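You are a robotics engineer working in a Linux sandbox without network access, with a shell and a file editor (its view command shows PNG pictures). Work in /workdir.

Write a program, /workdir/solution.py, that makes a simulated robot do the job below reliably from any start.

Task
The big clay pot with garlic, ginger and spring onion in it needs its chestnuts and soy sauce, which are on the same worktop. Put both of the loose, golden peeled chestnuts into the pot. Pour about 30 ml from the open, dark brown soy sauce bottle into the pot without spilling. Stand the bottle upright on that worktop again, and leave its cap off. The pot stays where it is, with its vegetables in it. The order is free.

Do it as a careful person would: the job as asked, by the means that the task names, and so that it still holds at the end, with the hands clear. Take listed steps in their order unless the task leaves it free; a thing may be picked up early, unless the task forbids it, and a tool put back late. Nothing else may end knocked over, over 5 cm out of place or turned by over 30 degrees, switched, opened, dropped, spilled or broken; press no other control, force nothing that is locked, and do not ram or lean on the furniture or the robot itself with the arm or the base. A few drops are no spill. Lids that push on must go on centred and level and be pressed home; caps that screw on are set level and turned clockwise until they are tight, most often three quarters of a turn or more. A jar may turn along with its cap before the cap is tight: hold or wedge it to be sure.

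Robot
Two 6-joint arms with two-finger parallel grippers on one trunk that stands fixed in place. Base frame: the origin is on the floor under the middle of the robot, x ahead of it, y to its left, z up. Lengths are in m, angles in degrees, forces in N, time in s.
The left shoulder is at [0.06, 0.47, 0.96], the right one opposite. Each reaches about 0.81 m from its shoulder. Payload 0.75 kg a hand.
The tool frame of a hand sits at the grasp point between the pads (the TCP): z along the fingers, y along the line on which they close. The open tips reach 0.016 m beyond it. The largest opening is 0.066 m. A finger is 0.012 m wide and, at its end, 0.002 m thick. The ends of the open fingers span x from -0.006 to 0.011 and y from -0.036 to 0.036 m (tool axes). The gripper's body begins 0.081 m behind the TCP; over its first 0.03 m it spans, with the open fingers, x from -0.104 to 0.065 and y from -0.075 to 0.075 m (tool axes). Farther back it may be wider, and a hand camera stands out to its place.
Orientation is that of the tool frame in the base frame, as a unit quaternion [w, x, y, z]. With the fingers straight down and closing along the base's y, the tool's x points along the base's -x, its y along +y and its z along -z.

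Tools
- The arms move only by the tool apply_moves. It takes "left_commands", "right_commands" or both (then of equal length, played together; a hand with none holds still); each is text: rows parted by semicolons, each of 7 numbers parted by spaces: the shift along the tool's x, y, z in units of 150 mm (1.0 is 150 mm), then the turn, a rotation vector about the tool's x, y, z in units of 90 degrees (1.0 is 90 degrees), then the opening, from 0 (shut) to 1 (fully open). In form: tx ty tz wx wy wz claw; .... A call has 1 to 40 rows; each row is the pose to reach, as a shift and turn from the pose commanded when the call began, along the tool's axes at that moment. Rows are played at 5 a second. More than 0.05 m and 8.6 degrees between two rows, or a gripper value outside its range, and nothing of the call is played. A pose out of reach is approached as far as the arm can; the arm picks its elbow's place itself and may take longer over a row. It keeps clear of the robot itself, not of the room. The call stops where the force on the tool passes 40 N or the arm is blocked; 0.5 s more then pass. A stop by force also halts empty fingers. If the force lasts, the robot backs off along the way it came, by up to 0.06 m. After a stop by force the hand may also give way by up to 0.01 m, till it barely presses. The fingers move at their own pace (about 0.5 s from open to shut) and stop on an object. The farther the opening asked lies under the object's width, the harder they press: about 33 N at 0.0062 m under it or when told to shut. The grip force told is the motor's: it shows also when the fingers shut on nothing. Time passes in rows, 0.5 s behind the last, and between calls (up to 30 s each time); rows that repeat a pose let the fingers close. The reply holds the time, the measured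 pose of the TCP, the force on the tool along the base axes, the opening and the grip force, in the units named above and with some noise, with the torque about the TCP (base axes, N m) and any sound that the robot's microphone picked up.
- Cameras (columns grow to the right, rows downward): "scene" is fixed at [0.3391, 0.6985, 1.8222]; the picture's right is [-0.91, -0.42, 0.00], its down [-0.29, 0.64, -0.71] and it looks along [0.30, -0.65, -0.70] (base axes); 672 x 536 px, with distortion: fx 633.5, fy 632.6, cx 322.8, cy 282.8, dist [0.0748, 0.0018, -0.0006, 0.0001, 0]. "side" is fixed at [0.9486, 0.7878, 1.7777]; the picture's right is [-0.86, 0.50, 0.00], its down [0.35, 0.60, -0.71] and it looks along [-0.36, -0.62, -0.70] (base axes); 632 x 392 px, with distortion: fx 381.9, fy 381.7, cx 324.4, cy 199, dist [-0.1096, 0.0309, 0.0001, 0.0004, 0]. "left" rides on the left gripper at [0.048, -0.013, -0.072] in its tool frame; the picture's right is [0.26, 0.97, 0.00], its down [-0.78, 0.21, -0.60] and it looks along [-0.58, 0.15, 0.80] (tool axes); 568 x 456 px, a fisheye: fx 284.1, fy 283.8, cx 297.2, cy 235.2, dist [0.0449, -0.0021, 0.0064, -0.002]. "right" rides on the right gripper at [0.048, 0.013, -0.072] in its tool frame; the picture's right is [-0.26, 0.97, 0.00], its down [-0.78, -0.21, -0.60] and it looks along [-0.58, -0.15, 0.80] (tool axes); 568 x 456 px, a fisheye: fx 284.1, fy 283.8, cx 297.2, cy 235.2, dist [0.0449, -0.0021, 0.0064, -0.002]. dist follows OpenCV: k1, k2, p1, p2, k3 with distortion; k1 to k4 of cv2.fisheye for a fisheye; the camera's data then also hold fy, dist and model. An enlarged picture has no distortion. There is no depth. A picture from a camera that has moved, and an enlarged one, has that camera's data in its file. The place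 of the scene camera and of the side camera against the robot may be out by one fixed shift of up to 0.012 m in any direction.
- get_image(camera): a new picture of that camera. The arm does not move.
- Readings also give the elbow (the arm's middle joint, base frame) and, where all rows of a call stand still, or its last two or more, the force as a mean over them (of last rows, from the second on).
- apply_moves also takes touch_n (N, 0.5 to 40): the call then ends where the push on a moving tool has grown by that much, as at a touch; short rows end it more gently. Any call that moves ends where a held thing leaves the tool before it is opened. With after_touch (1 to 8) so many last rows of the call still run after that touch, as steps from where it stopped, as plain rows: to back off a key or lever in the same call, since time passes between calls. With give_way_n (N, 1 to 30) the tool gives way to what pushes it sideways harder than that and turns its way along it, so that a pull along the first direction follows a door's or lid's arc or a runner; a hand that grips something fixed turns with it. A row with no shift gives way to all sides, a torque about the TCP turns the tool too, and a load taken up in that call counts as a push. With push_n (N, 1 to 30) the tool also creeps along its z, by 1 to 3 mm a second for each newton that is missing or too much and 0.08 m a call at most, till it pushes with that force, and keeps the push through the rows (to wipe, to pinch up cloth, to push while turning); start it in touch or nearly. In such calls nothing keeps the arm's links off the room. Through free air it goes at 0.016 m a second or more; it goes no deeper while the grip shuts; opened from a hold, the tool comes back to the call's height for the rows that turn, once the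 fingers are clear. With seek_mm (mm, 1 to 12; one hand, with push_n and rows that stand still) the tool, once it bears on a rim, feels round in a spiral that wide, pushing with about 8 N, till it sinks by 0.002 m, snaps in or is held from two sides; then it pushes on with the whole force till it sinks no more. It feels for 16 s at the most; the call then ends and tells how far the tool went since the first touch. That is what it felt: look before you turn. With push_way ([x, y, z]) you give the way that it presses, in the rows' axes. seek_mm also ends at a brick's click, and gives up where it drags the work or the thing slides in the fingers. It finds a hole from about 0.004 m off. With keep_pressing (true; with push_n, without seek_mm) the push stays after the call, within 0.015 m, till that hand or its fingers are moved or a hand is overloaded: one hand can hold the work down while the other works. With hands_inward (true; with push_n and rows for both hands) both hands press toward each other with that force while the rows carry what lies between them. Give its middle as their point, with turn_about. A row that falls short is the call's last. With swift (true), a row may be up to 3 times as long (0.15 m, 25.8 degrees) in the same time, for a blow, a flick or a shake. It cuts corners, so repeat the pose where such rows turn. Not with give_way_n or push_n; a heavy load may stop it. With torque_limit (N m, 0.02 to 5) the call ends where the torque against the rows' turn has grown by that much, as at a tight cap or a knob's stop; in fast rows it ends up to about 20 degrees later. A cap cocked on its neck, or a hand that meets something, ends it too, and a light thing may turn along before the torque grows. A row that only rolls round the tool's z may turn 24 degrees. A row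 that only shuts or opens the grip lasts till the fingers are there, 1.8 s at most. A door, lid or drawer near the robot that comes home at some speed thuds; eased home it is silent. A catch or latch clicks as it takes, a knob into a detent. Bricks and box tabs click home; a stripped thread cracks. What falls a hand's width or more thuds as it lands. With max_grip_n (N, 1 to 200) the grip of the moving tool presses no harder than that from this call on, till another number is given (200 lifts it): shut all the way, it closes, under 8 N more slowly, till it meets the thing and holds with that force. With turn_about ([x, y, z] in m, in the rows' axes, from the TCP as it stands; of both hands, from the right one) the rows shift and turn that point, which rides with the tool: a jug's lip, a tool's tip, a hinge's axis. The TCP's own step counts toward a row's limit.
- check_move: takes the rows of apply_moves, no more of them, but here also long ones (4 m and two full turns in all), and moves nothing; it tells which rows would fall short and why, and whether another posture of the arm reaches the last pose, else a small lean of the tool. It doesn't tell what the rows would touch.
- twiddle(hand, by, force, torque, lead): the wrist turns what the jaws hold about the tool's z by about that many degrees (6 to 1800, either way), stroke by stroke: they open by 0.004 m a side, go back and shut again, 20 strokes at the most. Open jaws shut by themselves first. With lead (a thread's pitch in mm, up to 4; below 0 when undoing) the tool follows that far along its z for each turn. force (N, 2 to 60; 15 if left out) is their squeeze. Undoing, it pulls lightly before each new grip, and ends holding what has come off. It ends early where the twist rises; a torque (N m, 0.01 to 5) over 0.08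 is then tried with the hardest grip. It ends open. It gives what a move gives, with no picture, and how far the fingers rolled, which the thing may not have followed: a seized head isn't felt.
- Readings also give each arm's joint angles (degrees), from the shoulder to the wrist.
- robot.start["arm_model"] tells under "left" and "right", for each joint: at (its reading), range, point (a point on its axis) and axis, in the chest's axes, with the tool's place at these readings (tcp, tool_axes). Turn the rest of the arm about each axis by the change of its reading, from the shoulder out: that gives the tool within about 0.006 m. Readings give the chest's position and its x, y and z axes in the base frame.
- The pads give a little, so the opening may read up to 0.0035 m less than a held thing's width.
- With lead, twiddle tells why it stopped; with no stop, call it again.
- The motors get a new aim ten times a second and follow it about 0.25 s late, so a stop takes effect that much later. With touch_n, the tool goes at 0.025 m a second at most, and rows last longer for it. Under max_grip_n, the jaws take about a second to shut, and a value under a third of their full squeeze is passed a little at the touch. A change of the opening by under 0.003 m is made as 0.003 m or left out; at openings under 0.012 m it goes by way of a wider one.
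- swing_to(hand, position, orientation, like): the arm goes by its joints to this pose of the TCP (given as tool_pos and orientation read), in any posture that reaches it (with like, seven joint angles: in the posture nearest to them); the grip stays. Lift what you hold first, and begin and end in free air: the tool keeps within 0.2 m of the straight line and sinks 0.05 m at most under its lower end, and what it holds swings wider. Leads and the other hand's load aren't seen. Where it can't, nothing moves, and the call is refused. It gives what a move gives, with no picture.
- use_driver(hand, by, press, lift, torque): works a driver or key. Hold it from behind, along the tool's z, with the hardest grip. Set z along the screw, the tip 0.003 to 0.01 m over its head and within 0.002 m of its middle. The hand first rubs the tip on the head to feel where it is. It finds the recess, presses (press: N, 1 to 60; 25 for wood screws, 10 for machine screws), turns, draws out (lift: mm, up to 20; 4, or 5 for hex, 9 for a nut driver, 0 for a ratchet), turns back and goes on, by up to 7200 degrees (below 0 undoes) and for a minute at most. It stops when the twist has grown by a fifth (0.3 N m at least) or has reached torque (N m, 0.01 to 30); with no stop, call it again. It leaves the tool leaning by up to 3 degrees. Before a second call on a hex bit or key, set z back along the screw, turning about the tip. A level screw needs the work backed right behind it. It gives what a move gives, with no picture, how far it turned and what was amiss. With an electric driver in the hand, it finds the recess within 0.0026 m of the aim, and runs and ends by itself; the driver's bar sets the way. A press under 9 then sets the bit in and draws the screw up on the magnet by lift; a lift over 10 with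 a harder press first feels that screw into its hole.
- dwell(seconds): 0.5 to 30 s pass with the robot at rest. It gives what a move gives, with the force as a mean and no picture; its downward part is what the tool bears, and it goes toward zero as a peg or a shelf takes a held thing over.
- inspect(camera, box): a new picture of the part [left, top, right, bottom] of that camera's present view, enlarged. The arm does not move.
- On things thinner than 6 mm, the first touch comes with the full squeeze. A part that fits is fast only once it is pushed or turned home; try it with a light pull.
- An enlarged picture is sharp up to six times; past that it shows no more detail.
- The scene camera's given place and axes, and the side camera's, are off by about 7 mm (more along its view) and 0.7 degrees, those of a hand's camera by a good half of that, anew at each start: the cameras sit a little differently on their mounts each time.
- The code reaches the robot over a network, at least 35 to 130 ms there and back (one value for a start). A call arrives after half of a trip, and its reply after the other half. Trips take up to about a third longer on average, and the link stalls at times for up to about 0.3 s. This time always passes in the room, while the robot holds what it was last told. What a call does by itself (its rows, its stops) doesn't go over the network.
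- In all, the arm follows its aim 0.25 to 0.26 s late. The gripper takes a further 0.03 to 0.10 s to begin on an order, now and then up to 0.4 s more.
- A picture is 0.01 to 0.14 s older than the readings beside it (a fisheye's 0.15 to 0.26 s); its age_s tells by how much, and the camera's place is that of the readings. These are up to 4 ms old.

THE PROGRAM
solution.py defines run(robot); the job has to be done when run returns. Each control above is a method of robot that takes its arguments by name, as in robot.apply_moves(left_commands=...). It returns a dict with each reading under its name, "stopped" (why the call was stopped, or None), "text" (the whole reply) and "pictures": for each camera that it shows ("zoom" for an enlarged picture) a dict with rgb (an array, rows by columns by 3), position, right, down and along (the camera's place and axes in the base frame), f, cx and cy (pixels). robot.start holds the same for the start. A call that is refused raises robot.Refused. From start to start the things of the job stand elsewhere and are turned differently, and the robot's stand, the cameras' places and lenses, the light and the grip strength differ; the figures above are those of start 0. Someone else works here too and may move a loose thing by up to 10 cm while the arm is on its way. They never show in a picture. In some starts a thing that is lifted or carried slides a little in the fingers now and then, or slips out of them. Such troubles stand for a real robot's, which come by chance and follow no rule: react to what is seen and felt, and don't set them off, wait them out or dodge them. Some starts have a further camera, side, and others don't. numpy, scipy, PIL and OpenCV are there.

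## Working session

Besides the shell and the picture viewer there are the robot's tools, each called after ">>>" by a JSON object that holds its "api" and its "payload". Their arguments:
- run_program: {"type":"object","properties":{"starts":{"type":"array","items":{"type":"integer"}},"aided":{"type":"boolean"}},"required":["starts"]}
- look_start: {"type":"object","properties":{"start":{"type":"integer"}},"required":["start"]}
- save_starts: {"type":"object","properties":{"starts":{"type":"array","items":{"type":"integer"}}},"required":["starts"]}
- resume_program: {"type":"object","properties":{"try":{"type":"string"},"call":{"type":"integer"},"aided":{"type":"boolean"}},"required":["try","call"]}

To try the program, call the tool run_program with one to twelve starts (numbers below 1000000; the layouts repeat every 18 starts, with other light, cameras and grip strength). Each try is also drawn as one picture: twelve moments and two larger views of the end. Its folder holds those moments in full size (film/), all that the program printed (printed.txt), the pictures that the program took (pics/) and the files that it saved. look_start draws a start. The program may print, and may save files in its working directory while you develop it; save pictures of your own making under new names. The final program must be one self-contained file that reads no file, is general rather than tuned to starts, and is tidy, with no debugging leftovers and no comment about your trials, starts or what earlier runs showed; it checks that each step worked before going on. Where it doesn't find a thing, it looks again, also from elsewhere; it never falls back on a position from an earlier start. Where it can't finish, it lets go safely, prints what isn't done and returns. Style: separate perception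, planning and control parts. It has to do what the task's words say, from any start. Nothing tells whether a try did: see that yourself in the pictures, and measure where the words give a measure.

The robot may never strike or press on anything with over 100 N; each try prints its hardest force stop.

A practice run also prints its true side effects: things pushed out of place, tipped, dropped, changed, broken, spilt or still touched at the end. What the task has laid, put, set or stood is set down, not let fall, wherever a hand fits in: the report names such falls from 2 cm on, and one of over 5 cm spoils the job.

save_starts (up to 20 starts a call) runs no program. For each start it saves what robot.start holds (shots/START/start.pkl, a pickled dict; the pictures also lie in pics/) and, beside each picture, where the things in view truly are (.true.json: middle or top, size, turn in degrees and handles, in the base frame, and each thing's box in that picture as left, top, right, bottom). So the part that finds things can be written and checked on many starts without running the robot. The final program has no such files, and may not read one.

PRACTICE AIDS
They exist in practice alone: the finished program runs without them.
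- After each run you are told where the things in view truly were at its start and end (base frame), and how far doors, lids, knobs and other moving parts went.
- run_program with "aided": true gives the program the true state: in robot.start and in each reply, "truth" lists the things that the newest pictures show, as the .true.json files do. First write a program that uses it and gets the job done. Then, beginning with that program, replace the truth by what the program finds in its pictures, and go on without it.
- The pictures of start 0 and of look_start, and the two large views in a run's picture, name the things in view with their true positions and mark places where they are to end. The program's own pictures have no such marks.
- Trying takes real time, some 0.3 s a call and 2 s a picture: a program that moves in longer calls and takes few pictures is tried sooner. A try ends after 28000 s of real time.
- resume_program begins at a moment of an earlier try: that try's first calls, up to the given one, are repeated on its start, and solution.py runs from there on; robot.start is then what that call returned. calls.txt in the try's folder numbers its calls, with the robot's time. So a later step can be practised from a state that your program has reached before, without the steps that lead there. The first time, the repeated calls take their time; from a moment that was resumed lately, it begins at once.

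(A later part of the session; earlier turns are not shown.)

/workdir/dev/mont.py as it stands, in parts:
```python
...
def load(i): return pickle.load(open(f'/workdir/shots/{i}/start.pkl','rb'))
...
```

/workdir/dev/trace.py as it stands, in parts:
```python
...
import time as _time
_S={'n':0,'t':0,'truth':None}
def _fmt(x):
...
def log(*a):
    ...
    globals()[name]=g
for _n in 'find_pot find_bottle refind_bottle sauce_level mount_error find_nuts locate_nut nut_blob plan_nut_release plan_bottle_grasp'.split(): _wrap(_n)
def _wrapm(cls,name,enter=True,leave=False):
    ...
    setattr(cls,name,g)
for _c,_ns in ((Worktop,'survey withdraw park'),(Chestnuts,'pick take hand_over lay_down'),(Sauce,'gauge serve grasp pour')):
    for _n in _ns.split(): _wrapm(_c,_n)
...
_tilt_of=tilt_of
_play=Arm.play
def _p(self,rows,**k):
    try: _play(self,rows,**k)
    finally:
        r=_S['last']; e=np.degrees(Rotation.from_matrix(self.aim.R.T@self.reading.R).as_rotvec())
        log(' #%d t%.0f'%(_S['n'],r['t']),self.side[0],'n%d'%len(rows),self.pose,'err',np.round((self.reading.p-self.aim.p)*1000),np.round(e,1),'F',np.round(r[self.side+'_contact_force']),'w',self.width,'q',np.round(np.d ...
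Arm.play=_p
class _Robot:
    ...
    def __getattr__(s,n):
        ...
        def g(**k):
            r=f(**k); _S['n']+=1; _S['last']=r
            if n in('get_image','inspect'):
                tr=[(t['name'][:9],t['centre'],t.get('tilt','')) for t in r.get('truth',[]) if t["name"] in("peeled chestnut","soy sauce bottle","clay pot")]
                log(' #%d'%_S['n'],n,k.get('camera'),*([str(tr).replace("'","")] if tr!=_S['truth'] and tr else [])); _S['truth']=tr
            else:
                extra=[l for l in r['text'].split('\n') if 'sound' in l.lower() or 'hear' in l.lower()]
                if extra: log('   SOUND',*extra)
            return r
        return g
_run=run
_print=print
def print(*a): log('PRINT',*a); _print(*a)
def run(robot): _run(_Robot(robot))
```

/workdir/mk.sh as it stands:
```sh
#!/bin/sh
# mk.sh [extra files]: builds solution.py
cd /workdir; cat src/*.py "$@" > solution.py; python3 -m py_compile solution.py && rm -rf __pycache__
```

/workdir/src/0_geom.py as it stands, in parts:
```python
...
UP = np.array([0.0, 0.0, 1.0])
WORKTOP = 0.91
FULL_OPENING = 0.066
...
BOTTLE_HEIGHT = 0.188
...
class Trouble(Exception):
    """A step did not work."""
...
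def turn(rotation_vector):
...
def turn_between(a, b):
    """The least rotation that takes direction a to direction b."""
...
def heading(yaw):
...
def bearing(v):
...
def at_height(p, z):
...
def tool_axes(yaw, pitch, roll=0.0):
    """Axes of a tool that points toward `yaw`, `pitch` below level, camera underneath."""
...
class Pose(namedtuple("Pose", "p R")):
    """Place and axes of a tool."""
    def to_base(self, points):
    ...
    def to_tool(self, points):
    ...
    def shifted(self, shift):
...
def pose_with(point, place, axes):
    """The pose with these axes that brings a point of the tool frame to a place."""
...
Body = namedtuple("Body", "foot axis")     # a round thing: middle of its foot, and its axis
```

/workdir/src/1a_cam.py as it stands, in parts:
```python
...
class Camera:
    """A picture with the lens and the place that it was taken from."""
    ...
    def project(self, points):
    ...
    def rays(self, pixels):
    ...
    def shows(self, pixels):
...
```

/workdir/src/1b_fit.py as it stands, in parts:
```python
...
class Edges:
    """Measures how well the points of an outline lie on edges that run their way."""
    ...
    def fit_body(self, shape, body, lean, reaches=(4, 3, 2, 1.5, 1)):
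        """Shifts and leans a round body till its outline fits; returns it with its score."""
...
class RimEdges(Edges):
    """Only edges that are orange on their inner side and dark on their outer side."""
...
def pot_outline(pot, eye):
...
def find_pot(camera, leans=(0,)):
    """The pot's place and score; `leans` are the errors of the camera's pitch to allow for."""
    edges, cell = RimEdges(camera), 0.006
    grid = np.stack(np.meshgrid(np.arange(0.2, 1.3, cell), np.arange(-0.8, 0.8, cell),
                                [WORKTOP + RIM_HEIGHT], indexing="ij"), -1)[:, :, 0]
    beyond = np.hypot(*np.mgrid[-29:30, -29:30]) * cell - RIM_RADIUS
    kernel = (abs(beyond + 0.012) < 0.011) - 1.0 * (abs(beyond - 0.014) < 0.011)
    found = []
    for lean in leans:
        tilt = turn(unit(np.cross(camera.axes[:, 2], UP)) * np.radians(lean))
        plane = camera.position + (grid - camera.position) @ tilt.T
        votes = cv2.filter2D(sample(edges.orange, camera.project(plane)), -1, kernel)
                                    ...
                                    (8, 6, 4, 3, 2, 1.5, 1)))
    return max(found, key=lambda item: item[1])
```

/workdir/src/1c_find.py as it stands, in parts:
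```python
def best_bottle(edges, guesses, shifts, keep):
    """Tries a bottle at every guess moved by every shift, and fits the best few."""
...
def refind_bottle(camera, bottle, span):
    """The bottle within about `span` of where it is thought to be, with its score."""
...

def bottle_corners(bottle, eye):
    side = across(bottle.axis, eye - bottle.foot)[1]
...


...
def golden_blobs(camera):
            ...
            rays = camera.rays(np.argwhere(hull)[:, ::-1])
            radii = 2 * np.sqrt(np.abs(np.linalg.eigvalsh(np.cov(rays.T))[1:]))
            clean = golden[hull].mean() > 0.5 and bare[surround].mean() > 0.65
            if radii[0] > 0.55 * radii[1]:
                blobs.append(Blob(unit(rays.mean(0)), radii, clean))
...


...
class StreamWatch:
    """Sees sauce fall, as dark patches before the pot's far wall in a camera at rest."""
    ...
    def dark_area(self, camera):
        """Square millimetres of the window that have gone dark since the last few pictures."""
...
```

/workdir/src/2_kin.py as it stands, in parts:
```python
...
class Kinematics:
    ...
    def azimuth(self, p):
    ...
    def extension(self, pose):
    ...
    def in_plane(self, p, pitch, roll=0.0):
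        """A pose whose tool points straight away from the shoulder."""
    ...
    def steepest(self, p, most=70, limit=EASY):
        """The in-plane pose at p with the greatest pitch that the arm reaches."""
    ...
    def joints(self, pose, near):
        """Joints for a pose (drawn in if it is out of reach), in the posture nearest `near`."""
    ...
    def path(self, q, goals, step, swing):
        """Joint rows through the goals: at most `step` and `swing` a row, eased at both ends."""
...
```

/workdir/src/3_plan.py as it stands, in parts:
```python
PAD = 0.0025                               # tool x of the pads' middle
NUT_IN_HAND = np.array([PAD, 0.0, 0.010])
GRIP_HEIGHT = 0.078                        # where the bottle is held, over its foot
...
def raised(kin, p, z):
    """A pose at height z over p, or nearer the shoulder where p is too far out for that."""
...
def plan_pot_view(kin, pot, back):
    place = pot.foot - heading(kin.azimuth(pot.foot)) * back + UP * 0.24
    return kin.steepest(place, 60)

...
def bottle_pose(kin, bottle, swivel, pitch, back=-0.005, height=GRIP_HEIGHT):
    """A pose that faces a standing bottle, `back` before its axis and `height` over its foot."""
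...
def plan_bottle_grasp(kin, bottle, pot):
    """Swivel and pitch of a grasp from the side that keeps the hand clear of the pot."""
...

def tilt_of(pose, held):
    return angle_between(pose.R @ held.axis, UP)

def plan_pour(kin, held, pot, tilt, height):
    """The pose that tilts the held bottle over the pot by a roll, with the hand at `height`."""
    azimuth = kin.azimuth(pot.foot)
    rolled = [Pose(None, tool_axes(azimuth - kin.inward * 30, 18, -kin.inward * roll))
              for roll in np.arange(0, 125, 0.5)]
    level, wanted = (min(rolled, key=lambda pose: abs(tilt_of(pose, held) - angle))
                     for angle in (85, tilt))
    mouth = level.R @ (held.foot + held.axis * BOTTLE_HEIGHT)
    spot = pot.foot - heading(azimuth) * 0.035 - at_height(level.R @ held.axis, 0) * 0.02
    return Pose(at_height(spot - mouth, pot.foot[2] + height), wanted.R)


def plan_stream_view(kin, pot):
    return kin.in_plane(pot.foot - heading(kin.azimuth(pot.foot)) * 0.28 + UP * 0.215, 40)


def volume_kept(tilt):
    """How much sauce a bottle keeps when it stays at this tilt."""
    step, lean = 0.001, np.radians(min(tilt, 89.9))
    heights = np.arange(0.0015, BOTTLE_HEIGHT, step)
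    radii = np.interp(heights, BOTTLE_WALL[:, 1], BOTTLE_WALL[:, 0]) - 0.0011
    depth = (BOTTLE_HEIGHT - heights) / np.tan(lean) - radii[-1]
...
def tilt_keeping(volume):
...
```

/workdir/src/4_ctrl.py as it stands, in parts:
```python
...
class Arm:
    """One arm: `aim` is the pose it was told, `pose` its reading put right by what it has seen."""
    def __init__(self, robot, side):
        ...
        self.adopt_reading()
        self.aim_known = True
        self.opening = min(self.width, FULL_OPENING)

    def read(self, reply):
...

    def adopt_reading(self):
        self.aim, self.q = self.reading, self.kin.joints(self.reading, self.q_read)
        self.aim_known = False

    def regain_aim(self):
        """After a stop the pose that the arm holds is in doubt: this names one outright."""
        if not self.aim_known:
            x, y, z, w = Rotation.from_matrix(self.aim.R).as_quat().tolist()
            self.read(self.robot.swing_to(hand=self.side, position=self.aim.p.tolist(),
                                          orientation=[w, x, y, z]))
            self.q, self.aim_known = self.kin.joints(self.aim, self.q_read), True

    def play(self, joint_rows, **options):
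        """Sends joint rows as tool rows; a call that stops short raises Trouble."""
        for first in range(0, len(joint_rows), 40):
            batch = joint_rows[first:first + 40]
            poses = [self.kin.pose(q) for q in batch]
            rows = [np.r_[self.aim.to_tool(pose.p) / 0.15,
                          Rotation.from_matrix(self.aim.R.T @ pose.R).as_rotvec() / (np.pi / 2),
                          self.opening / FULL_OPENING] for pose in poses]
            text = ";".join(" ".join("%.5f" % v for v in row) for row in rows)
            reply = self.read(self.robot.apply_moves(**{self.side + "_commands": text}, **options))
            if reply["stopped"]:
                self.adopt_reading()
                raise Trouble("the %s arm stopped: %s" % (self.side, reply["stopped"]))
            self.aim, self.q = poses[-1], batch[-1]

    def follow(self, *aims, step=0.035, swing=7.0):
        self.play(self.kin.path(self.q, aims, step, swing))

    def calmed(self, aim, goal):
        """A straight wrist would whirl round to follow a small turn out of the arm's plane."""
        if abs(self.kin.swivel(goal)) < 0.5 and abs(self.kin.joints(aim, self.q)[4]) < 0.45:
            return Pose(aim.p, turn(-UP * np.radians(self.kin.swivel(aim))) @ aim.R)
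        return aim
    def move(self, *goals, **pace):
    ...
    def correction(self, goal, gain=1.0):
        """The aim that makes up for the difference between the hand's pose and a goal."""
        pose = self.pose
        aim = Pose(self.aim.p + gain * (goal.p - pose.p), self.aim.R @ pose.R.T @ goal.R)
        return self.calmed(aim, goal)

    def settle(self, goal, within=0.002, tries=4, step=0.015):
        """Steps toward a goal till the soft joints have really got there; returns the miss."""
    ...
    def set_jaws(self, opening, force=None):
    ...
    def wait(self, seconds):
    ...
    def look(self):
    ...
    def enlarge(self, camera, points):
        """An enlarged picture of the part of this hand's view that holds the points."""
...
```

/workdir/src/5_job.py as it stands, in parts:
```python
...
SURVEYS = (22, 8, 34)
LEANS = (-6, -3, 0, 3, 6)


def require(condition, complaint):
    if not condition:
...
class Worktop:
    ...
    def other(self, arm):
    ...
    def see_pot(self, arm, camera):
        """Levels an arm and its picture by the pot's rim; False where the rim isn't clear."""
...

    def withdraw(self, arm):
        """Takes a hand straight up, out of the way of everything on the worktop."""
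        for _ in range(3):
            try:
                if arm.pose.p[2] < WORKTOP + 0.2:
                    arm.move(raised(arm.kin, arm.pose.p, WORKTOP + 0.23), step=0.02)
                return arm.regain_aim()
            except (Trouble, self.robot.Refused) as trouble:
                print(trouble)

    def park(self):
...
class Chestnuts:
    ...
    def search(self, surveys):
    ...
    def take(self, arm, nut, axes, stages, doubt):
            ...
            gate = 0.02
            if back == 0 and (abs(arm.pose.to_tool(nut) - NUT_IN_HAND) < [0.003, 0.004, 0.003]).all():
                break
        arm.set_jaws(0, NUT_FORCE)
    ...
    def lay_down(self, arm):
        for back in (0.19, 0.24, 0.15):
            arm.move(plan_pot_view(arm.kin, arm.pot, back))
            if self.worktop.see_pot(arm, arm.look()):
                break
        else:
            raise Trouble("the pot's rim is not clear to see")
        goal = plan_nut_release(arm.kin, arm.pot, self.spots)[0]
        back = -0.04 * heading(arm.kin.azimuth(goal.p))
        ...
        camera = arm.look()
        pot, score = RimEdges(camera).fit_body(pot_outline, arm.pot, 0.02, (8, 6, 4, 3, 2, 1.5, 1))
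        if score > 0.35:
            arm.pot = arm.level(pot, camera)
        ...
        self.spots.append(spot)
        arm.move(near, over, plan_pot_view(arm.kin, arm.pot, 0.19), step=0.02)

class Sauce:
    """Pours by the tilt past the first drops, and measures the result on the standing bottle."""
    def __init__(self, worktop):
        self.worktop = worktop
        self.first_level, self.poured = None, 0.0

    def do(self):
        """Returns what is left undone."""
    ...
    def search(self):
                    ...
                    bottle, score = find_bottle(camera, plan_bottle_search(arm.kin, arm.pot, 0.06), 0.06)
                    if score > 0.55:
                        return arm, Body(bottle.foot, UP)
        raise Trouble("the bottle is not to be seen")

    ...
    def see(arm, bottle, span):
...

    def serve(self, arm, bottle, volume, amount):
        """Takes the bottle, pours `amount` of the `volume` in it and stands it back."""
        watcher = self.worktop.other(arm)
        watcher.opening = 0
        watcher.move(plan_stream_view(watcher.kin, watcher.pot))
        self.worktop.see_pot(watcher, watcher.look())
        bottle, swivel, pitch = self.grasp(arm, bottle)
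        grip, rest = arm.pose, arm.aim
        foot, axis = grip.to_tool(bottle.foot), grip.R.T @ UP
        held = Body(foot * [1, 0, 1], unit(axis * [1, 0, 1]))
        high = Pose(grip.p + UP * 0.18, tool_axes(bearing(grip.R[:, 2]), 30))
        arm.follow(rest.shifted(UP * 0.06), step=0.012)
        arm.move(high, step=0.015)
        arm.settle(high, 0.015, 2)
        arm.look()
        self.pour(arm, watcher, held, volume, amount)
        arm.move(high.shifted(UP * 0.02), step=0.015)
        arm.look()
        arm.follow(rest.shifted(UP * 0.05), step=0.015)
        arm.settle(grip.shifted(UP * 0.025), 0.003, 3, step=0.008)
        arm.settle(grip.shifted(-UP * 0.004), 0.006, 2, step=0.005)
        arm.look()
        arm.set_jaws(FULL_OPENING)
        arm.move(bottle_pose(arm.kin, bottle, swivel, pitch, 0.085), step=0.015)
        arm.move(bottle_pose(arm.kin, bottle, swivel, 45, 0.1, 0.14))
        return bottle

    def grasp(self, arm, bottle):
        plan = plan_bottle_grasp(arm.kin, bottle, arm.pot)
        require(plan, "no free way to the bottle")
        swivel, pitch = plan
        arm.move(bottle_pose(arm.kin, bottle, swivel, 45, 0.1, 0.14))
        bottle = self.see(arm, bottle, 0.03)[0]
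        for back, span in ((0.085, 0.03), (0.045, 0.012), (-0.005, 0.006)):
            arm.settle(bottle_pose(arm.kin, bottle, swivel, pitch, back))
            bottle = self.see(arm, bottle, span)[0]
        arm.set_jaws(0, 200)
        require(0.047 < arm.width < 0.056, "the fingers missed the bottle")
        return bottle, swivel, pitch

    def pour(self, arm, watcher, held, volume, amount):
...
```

View /workdir/dev/v.png

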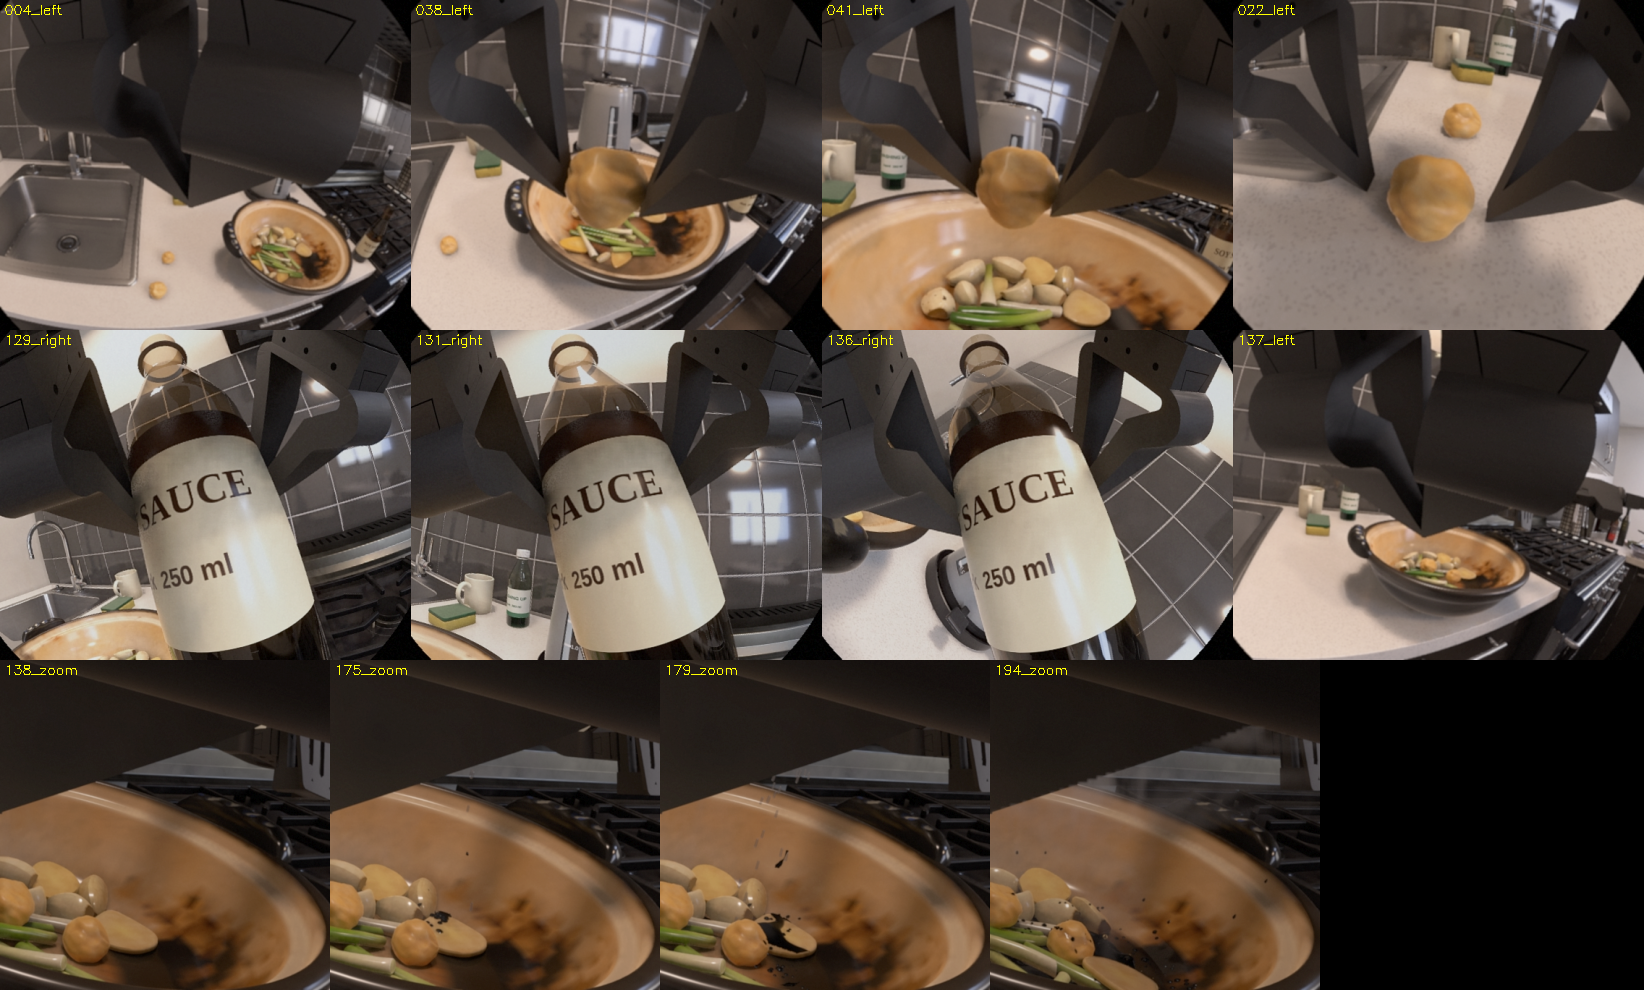

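```bash
cd /workdir && cat > dev/lib.py <<'EOF'
import sys,glob,pickle,time,json,re
exec(''.join(open(f).read() for f in sorted(glob.glob('/workdir/src/[0-3]*.py'))))
np.set_printoptions(suppress=True,linewidth=200,precision=4)
def loadpic(f):
    p=json.load(open(f[:-4]+'.json')); p['rgb']=cv2.imread(f)[...,::-1].copy(); return Camera(p)
def draw(cam,pts,scale=1):
    im=cam.rgb.copy()
    for u in cam.project(pts): cv2.circle(im,(int(round(u[0])),int(round(u[1]))),1,(0,255,0),-1)
    return im[::-1,::-1]
EOF
cat > dev/t6.py <<'EOF'
exec(open('/workdir/dev/lib.py').read())
d='runs/012_start4/pics/'
for f in ('041_left','072_left'):
  try: c=loadpic(d+f+'.png')
  except Exception as e: print(e); continue
  c.position=c.position
  for off in ([0,0,0],[.015,.015,0],[-.015,-.015,0.01],[0.01,-.015,-.01]):
    pot=Body(np.array([.62,.02,.91])+off,UP); E=RimEdges(c)
    p,s=E.fit_body(pot_outline,pot,.02,(14,10,8,6,4,3,2,1.5,1)); vis=c.shows(c.project(pot_outline(p,c.position)[0])).mean()
    print(f,off,p.foot,np.degrees(p.axis[:2]),round(s,2),round(vis,2))
ims=[]
for f in ('129_right','131_right','134_right','136_right'):
    c=loadpic(d+f+'.png'); M=np.stack([[-0.26,0.97,0],[-0.78,-0.21,-0.6],[-0.58,-0.15,0.8]],1); R=c.axes@Rotation.from_matrix(M).as_matrix().T; P=Pose(c.position-R@[.048,.013,-.072],R)
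    c.position=c.position+R@[.0027,.002,-.0035]
    for lean,sl in ((0,0),(8,0),(-8,0.008),(0,-.01)):
        T=turn(np.radians([0,lean,0])); ax=T@np.array([-.968,0,-.252]); ft=T@np.array([.0811,0,.0137])+ax*sl
        t=time.time(); b,s=refind_bottle(c,Body(P.to_base(ft),R@ax),.012)
        a=R.T@b.axis; print(f,lean,sl,P.to_tool(b.foot),np.degrees(np.arcsin(a[1:])),round(s,2),round(time.time()-t,1))
EOF
python3 dev/t6.py
```

```text
041_left [0, 0, 0] [0.6211 0.0196 0.9073] [0.5509 1.5891] 0.3 0.57
041_left [0.015, 0.015, 0] [0.6215 0.0198 0.9073] [0.6389 1.6893] 0.3 0.57
041_left [-0.015, -0.015, 0.01] [0.6197 0.02   0.9074] [0.3014 1.6585] 0.29 0.56
041_left [0.01, -0.015, -0.01] [0.6228 0.0191 0.9073] [0.8948 1.5837] 0.3 0.57
072_left [0, 0, 0] [0.62 0.02 0.91] [0. 0.] 0.0 0.12
072_left [0.015, 0.015, 0] [0.635 0.035 0.91 ] [0. 0.] 0.0 0.21
072_left [-0.015, -0.015, 0.01] [0.605 0.005 0.92 ] [0. 0.] 0.0 0.0
072_left [0.01, -0.015, -0.01] [0.63  0.005 0.9  ] [0. 0.] 0.0 0.13
129_right 0 0 [ 0.0813 -0.0014  0.0124] [  0.6959 -14.5637] 0.64 1.6
129_right 8 0 [ 0.0694 -0.0003  0.0043] [-0.1621 -9.2468] 0.42 0.8
129_right -8 0.008 [0.0795 0.0023 0.0309] [ -0.1394 -20.9481] 0.38 0.6
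129_right 0 -0.01 [ 0.0813 -0.0014  0.0124] [  0.6889 -14.5531] 0.64 0.5
131_right 0 0 [ 0.0813 -0.0013  0.0126] [  0.7315 -14.7236] 0.65 0.5
131_right 8 0 [0.0703 0.0003 0.0027] [-0.6781 -8.8934] 0.44 0.6
131_right -8 0.008 [0.0878 0.0005 0.0225] [  0.1046 -19.6753] 0.39 0.7
131_right 0 -0.01 [ 0.0813 -0.0013  0.0126] [  0.7202 -14.7235] 0.65 0.6
134_right 0 0 [ 0.0811 -0.0013  0.0129] [  0.7187 -15.0307] 0.65 0.7
134_right 8 0 [ 0.0659 -0.0002  0.0047] [-0.4001 -9.2393] 0.42 0.6
134_right -8 0.008 [0.0788 0.0022 0.0278] [ -0.6542 -21.9019] 0.35 0.7
134_right 0 -0.01 [ 0.0811 -0.0013  0.0129] [  0.712  -15.0243] 0.65 0.7
136_right 0 0 [ 0.0812 -0.0012  0.0129] [  0.7222 -14.9798] 0.6 0.7
136_right 8 0 [ 0.0681 -0.0001  0.0033] [-0.4186 -8.9103] 0.43 0.7
136_right -8 0.008 [0.0794 0.0022 0.0263] [ -0.7469 -20.6807] 0.34 0.7
136_right 0 -0.01 [ 0.0812 -0.0013  0.0128] [  0.7261 -14.9717] 0.6 0.6
```

```bash
cd /workdir && python3 - <<'EOF'
def sub(p,a,b):
    s=open(p).read(); assert s.count(a)==1,(p,a,s.count(a)); open(p,'w').write(s.replace(a,b))
sub('src/1b_fit.py','''    return max(found, key=lambda item: item[1])
''','''    return max(found, key=lambda item: item[1])


def refind_pot(camera, pot):
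    """The pot from so near that only a part of its rim is in view, with that part's score."""
    pot, score = RimEdges(camera).fit_body(pot_outline, pot, 0.02, (14, 10, 8, 6, 4, 3, 2, 1.5, 1))
    in_view = camera.shows(camera.project(pot_outline(pot, camera.position)[0])).mean()
    return pot, score / max(in_view, 0.4)
''')
sub('src/1c_find.py','''def bottle_corners(''','''def refind_held(camera, pose, held):
    """The bottle in the hand (tool frame), which may have slid or swung between the pads."""
    swings = [pose.R @ turn([0, angle, 0]) for angle in np.radians(np.arange(-24, 25, 3))]
    shifts = np.mgrid[-20:21:2, 0:1, -8:9:4].reshape(3, -1).T * 0.001
    found, score = best_bottle(Edges(camera), [Body(pose.p + axes @ held.foot, axes @ held.axis)
                                               for axes in swings], shifts @ pose.R.T, 3)
    return Body(pose.to_tool(found.foot), pose.R.T @ found.axis), score


def bottle_corners(''')
sub('src/1c_find.py','''            radii = 2 * np.sqrt(np.abs(np.linalg.eigvalsh(np.cov(rays.T))[1:]))
''','''            radii = 2 * np.sqrt(np.abs(np.linalg.eigvalsh(np.cov(rays.T))[1:]))
            radii -= 0.7 / camera.focal[0]     # blur widens a patch
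''')
sub('src/3_plan.py','''    place = pot.foot - heading(kin.azimuth(pot.foot)) * back + UP * 0.24
    return kin.steepest(place, 60)''','''    return kin.steepest(pot.foot - heading(kin.azimuth(pot.foot)) * back + UP * 0.28, 47)''')
sub('src/3_plan.py','NUT_IN_HAND = np.array([PAD, 0.0, 0.010])','NUT_IN_HAND = np.array([PAD, 0.0, 0.011])')
s=open('src/3_plan.py').read(); i=s.index('def plan_pour('); j=s.index('def volume_kept')
s=s[:i]+'''def plan_pour(kin, held, pot, tilt, height):
    """The pose that tilts the held bottle over the pot by a roll, with the hand at `height`."""
    ahead = heading(kin.azimuth(pot.foot))
    rolled = [Pose(None, tool_axes(bearing(ahead) - kin.inward * 30, 18, -kin.inward * roll))
              for roll in np.arange(0, 125, 0.5)]
    level, wanted = (min(rolled, key=lambda pose: abs(tilt_of(pose, held) - angle))
                     for angle in (85, tilt))
    mouth = level.R @ (held.foot + held.axis * BOTTLE_HEIGHT)
    for short in np.arange(0.035, 0.066, 0.005):
        spot = pot.foot - ahead * short - at_height(level.R @ held.axis, 0) * 0.02
        pose = Pose(at_height(spot - mouth, pot.foot[2] + height), wanted.R)
        if kin.extension(pose) < 0.555:
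            break
    return pose


def plan_stream_view(kin, pot):
    return kin.in_plane(pot.foot - heading(kin.azimuth(pot.foot)) * 0.27 + UP * 0.215, 31)


'''+s[j:]
open('src/3_plan.py','w').write(s)

s=open('src/4_ctrl.py').read(); i=s.index('    def adopt_reading'); j=s.index('    def follow(')
s=s[:i]+'''    def adopt_reading(self):
        self.aim, self.q = self.reading, self.kin.joints(self.reading, self.q_read)

    def send(self, joint_rows, **options):
        """Sends joint rows as tool rows; returns why they were stopped, if they were."""
        for first in range(0, len(joint_rows), 40):
            batch = joint_rows[first:first + 40]
            poses = [self.kin.pose(q) for q in batch]
            rows = [np.r_[self.aim.to_tool(pose.p) / 0.15,
                          Rotation.from_matrix(self.aim.R.T @ pose.R).as_rotvec() / (np.pi / 2),
                          self.opening / FULL_OPENING] for pose in poses]
            text = ";".join(" ".join("%.5f" % v for v in row) for row in rows)
            reply = self.read(self.robot.apply_moves(**{self.side + "_commands": text}, **options))
            if reply["stopped"]:
                self.adopt_reading()
                return reply["stopped"]
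            self.aim, self.q = poses[-1], batch[-1]
        return None

    def play(self, joint_rows, **options):
        """Plays joint rows to their end, or raises Trouble."""
        for _ in range(4):
            stopped = self.send(joint_rows, **options)
            if not stopped:
                return
            # With the elbow nearly straight, the joints' friction alone reads as a great force.
            if "force" not in stopped or self.q_read[2] > np.radians(55):
                break
            nearest = np.abs(np.array(joint_rows) - self.q).sum(1).argmin()
            rejoin = self.kin.path(self.q, [self.kin.pose(joint_rows[nearest])], 0.008, 3.0)
            joint_rows = [*rejoin, *joint_rows[nearest + 1:]]
        raise Trouble("the %s arm %s" % (self.side, stopped))

'''+s[j:]
s=s.replace("        self.aim_known = True\n","")
s=s.replace('''        pose = self.pose
        aim = Pose(self.aim.p + gain * (goal.p - pose.p), self.aim.R @ pose.R.T @ goal.R)
        return self.calmed(aim, goal)
''','''        pose = self.pose
        p = self.aim.p + gain * (goal.p - pose.p)
        p[2] = max(p[2], self.reading.p[2] + goal.p[2] - pose.p[2] - 0.009)    # never lean down
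        return self.calmed(Pose(p, self.aim.R @ pose.R.T @ goal.R), goal)
''')
open('src/4_ctrl.py','w').write(s)

p='src/5_job.py'
sub(p,'''        for _ in range(3):
            try:
                if arm.pose.p[2] < WORKTOP + 0.2:
                    arm.move(raised(arm.kin, arm.pose.p, WORKTOP + 0.23), step=0.02)
                return arm.regain_aim()
            except (Trouble, self.robot.Refused) as trouble:
                print(trouble)
''','''        for _ in range(3):
            if arm.pose.p[2] > WORKTOP + 0.17:
                break
            try:
                arm.move(raised(arm.kin, arm.pose.p, WORKTOP + 0.23), step=0.02)
            except (Trouble, self.robot.Refused) as trouble:
                print(trouble)
''')
sub(p,'''    def withdraw(self, arm):''','''    def face_pot(self, arm):
        """Looks at the pot from straight before it, for its place as this hand will meet it."""
        for back in (0.2, 0.25, 0.16):
            arm.move(plan_pot_view(arm.kin, arm.pot, back))
            if self.see_pot(arm, arm.look()):
                return
        raise Trouble("the pot's rim is not clear to see")

    def withdraw(self, arm):''')
sub(p,'''        for back in (0.19, 0.24, 0.15):
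            arm.move(plan_pot_view(arm.kin, arm.pot, back))
            if self.worktop.see_pot(arm, arm.look()):
                break
        else:
            raise Trouble("the pot's rim is not clear to see")
''','''        self.worktop.face_pot(arm)
''')
sub(p,'''        pot, score = RimEdges(camera).fit_body(pot_outline, arm.pot, 0.02, (8, 6, 4, 3, 2, 1.5, 1))
        if score > 0.35:''','''        pot, score = refind_pot(camera, arm.pot)
        if score > 0.42:''')
sub(p,"plan_pot_view(arm.kin, arm.pot, 0.19)","plan_pot_view(arm.kin, arm.pot, 0.2)")
sub(p,'''            if back == 0 and (abs(arm.pose.to_tool(nut) - NUT_IN_HAND) < [0.003, 0.004, 0.003]).all():
                break''','''            miss = abs(arm.pose.to_tool(nut) - NUT_IN_HAND)
            if back == 0 and (miss < [0.0035, 0.004, 0.005]).all():
                break''')
s=open(p).read(); i=s.index('    def serve('); j=s.index('def run(robot)')
s=s[:i]+'''    def serve(self, arm, bottle, volume, amount):
        """Takes the bottle, pours `amount` of the `volume` in it and stands it back."""
        watcher = self.worktop.other(arm)
        watcher.opening = FULL_OPENING
        self.worktop.face_pot(watcher)
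        watcher.move(plan_stream_view(watcher.kin, watcher.pot))
        camera = watcher.look()
        pot, score = refind_pot(camera, watcher.pot)
        if score > 0.42:
            watcher.pot = watcher.level(pot, camera)
        grip = self.grasp(arm, bottle)
        try:
            self.lift(arm, grip)
            self.pour(arm, watcher, volume, amount)
        finally:
            self.stand(arm, grip)
        return grip.bottle

    def grasp(self, arm, bottle):
        plan = plan_bottle_grasp(arm.kin, bottle, arm.pot)
        require(plan, "no free way to the bottle")
        swivel, pitch = plan
        arm.move(bottle_pose(arm.kin, bottle, swivel, 45, 0.1, 0.14))
        bottle = self.see(arm, bottle, 0.03)[0]
        for back, span in ((0.085, 0.03), (0.045, 0.012), (-0.005, 0.006)):
            arm.settle(bottle_pose(arm.kin, bottle, swivel, pitch, back))
            bottle = self.see(arm, bottle, span)[0]
        arm.set_jaws(0, 200)
        require(self.holds(arm), "the fingers missed the bottle")
        self.held = Body(arm.pose.to_tool(bottle.foot) * [1, 0, 1], arm.pose.R.T @ UP)
        return Grip(bottle, arm.pose, arm.aim, swivel, pitch)

    @staticmethod
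    def holds(arm):
        return arm.opening == 0 and 0.044 < arm.width < 0.057

    def check_held(self, arm):
        require(self.holds(arm), "the bottle slipped from the fingers")
        held, score = refind_held(arm.look(), arm.pose, self.held)
        if score > 0.48:
            self.held = held

    def lift(self, arm, grip):
        arm.follow(grip.aim.shifted(UP * 0.06), step=0.012)
        high = plan_carry(arm.kin, grip.pose)
        arm.settle(high, 0.012, 3)
        self.check_held(arm)

    def pour(self, arm, watcher, volume, amount):
        kin, pot = arm.kin, arm.pot
        start = tilt_keeping(volume) - 6
        arm.settle(plan_pour(kin, self.held, pot, 55, 0.22), 0.02, 1)
        self.check_held(arm)
        goal = plan_pour(kin, self.held, pot, start - 4, 0.18)
        arm.settle(goal, 0.006, 3, step=0.01)
        self.check_held(arm)
        held = self.held
        spot = watcher.pot.foot + goal.to_base(held.foot + held.axis * BOTTLE_HEIGHT) - pot.foot
        wide = watcher.look()
        box = [at_height(spot, watcher.pot.foot[2]) + [x, y, z]
               for x in (-0.06, 0.06) for y in (-0.06, 0.06) for z in (0.02, 0.19)]
        watch = StreamWatch(watcher.enlarge(wide, box), watcher.pot, spot)

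        def tip(angle):
            arm.play([arm.q - np.r_[np.zeros(5), kin.inward * np.radians(angle)]])
            return tilt_of(arm.pose, held)

        dry = tip(4)
        while True:
            tilt = tip(0.5)
            if watch.dark_area(watcher.enlarge(wide, box)) > 12:
                break
            require(tilt < start + 14, "no sauce comes")
            dry = tilt
        end = (dry + tilt) / 2 + tilt_keeping(volume - amount) - tilt_keeping(volume)
        while tilt < end - 0.2:
            tilt = tip(0.4)
        arm.wait(5.0)
        watcher.enlarge(wide, box)
        tip(-8)
        self.check_held(arm)

    def stand(self, arm, grip):
        """Brings the bottle back upright to where it stood, lets go and draws the hand off."""
        if self.holds(arm):
            high = plan_carry(arm.kin, grip.pose)
            if tilt_of(arm.pose, self.held) > 50:
                arm.settle(plan_pour(arm.kin, self.held, arm.pot, 50, 0.23), 0.02, 1)
            arm.settle(high, 0.02, 2)
            self.check_held(arm)
            down = plan_stand(arm.kin, self.held, grip)
            arm.settle(down.shifted(UP * 0.06), 0.01, 1)
            arm.settle(down.shifted(UP * 0.02), 0.004, 3, step=0.008)
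            arm.settle(down.shifted(-UP * 0.005), 0.003, 4, step=0.005)
            arm.look()
        arm.set_jaws(FULL_OPENING)
        arm.move(bottle_pose(arm.kin, grip.bottle, grip.swivel, grip.pitch, 0.085), step=0.015)
        arm.move(bottle_pose(arm.kin, grip.bottle, grip.swivel, 45, 0.1, 0.14))


'''+s[j:]
s=s.replace('''        self.first_level, self.poured = None, 0.0
''','''        self.first_level, self.poured = None, 0.0
        self.held = None                   # the bottle in the tool frame
''')
s=s.replace('''                    if score > 0.55:
                        return arm''','''                    if score > 0.55:
                        self.worktop.face_pot(arm)
                        return arm''')
s=s.replace('''LEANS = (-6, -3, 0, 3, 6)
''','''LEANS = (-6, -3, 0, 3, 6)

Grip = namedtuple("Grip", "bottle pose aim swivel pitch")     # how the standing bottle was taken
''')
open(p,'w').write(s)
sub('src/3_plan.py','''def tilt_of(''','''def plan_carry(kin, grip):
    """High enough over the pose of the grip for the bottle's foot to clear the pot."""
    yaw = bearing(grip.R[:, 2])
    for back in np.arange(0, 0.1, 0.01):
        pose = Pose(grip.p + UP * 0.16 - heading(yaw) * back, tool_axes(yaw, 30))
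        if kin.extension(pose) < 0.56:
            break
    return pose


def plan_stand(kin, held, grip):
    """The pose that stands the bottle upright where it was, however it now sits in the hand."""
    axes = turn_between(grip.pose.R @ held.axis, UP) @ grip.pose.R
    return pose_with(held.foot, grip.bottle.foot, axes)


def tilt_of(''')

s=open('dev/trace.py').read()
s=s.replace("'find_pot find_bottle","'refind_pot refind_held find_pot find_bottle").replace("'gauge serve grasp pour'","'gauge serve grasp lift pour stand'")
s=s.replace("_play=Arm.play","_play=Arm.send").replace("try: _play(self,rows,**k)","try: return _play(self,rows,**k)").replace("Arm.play=_p","Arm.send=_p")
s=s.replace("""'q',np.round(np.degrees(self.q_read),1),r['stopped'] or '')""","""'g%.0f'%r[self.side+'_gripper_force'],'q',np.round(np.degrees(self.q_read)).astype(int),*(['T%.2f'%tilt_of(self.pose,_S['sauce'].held)] if _S.get('sauce') and _S['sauce'].held and _S['sauce'].holds(self) else []),r['stopped'] or '')""")
s=s.replace("log(' #%d t%.0f'","log(' #%d t%.1f'")
s=s.replace("""                log(' #%d'%_S['n'],n,k.get('camera'),*([str(tr).replace("'","")] if tr!=_S['truth'] and tr else [])); _S['truth']=tr""","""                new=[t for t in tr if t not in _S['seen']]; _S['seen']+=new
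                log(' #%d'%_S['n'],n,k.get('camera'),*([str(new).replace("'","")] if new else []))""").replace("'truth':None}","'seen':[]}")
s=s.replace("_run=run","_si=Sauce.__init__\ndef _si2(self,w): _si(self,w); _S['sauce']=self\nSauce.__init__=_si2\n_run=run")
open('dev/trace.py','w').write(s)
EOF
cat > dev/lg.py <<'EOF'
# lg.py run [from-regex [to-regex]] : condensed log
import sys,re,glob
d=glob.glob('/workdir/runs/'+sys.argv[1]+'*')[0] if '_' not in sys.argv[1] else '/workdir/runs/'+sys.argv[1]
on=len(sys.argv)<3; out=[]
for l in open(d+'/log.txt'):
    if not on and re.search(sys.argv[2],l): on=True
    elif on and len(sys.argv)>3 and re.search(sys.argv[3],l): break
    if not on: continue
    l=re.sub(r'\s+',' ',l.strip()).replace('[ ','[').replace(' ]',']').replace('Pose','').replace('Body','').replace(' ax [0. 0.]','').replace('. ',' ').replace('.]',']').replace('0.0','.0').replace('get_image','pic').replace('peeled ch','N').replace('soy sauce','B')
    l=re.sub(r'(?<![\d.])0\.(\d)',r'.\1',l)
    if re.match(r'#\d+ t|==|PRINT',l) or not out: out.append(l)
    else: out[-1]+=' | '+l
print('\n'.join(out))
EOF
./mk.sh dev/trace.py
```

```text
(no output)
```

>>> {"api": "run_program", "payload": {"starts": [0], "aided": true}}

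```text
start 0: the program ran to its end; ended at 336 s after 254 calls; force stops 0; side effects: none; picture: runs/013_start0/film.png
truly, at the start (base frame, m): peeled chestnut middle [0.569, 0.232, 0.921], turned 56.0 degrees; clay pot middle [0.62, -0.08, 0.965], turned 180.0 degrees; peeled chestnut middle [0.637, 0.15, 0.921], turned 43.0 degrees; soy sauce bottle middle [0.661, -0.32, 1.004], turned -67.0 degrees; sink unit worktop top [0.808, -0.067, 0.91], turned -90.0 degrees; front left burner knob middle [0.413, -0.504, 0.866], turned to 0.0 degrees (shut 0.0, open 270.0); rear left burner knob middle [0.413, -0.621, 0.866], turned to 0.0 degrees (shut 0.0, open 270.0); medium burner cap middle [0.598, -0.528, 0.918], turned -180.0 degrees; oven dial middle [0.413, -0.758, 0.866], turned to 0.0 degrees (shut 0.0, open 270.0)
truly, at the end (base frame, m): peeled chestnut middle [0.661, -0.111, 0.933], turned 73.0 degrees; clay pot middle [0.62, -0.08, 0.965], turned -180.0 degrees; peeled chestnut middle [0.646, -0.033, 0.933], turned -155.0 degrees; soy sauce bottle middle [0.662, -0.321, 1.004], turned -67.0 degrees; sink unit worktop top [0.808, -0.067, 0.91], turned -90.0 degrees; front left burner knob middle [0.413, -0.504, 0.866], turned to 0.0 degrees (shut 0.0, open 270.0); rear left burner knob middle [0.413, -0.621, 0.866], turned to 0.0 degrees (shut 0.0, open 270.0); medium burner cap middle [0.598, -0.528, 0.918], turned -180.0 degrees; oven dial middle [0.413, -0.758, 0.866], turned to 0.0 degrees (shut 0.0, open 270.0)
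truly, parts that move: front left burner knob turns from 0 (shut) to 270 (open) degrees: 0 at the start, 0 to 0 on the way, 0 at the end; rear left burner knob turns from 0 (shut) to 270 (open) degrees: 0 at the start, 0 to 0 on the way, 0 at the end; oven dial turns from 0 (shut) to 270 (open) degrees: 0 at the start, 0 to 0 on the way, 0 at the end; kettle switch turns from 0 (shut) to 14 (open) degrees: 0 at the start, 0 to 0 on the way, 0 at the end; kettle lid turns from 0 (shut) to 82 (open) degrees: -0 at the start, -0 to -0 on the way, -0 at the end
chestnut: the fingers missed it
about 36 ml of sauce poured
Done.
```

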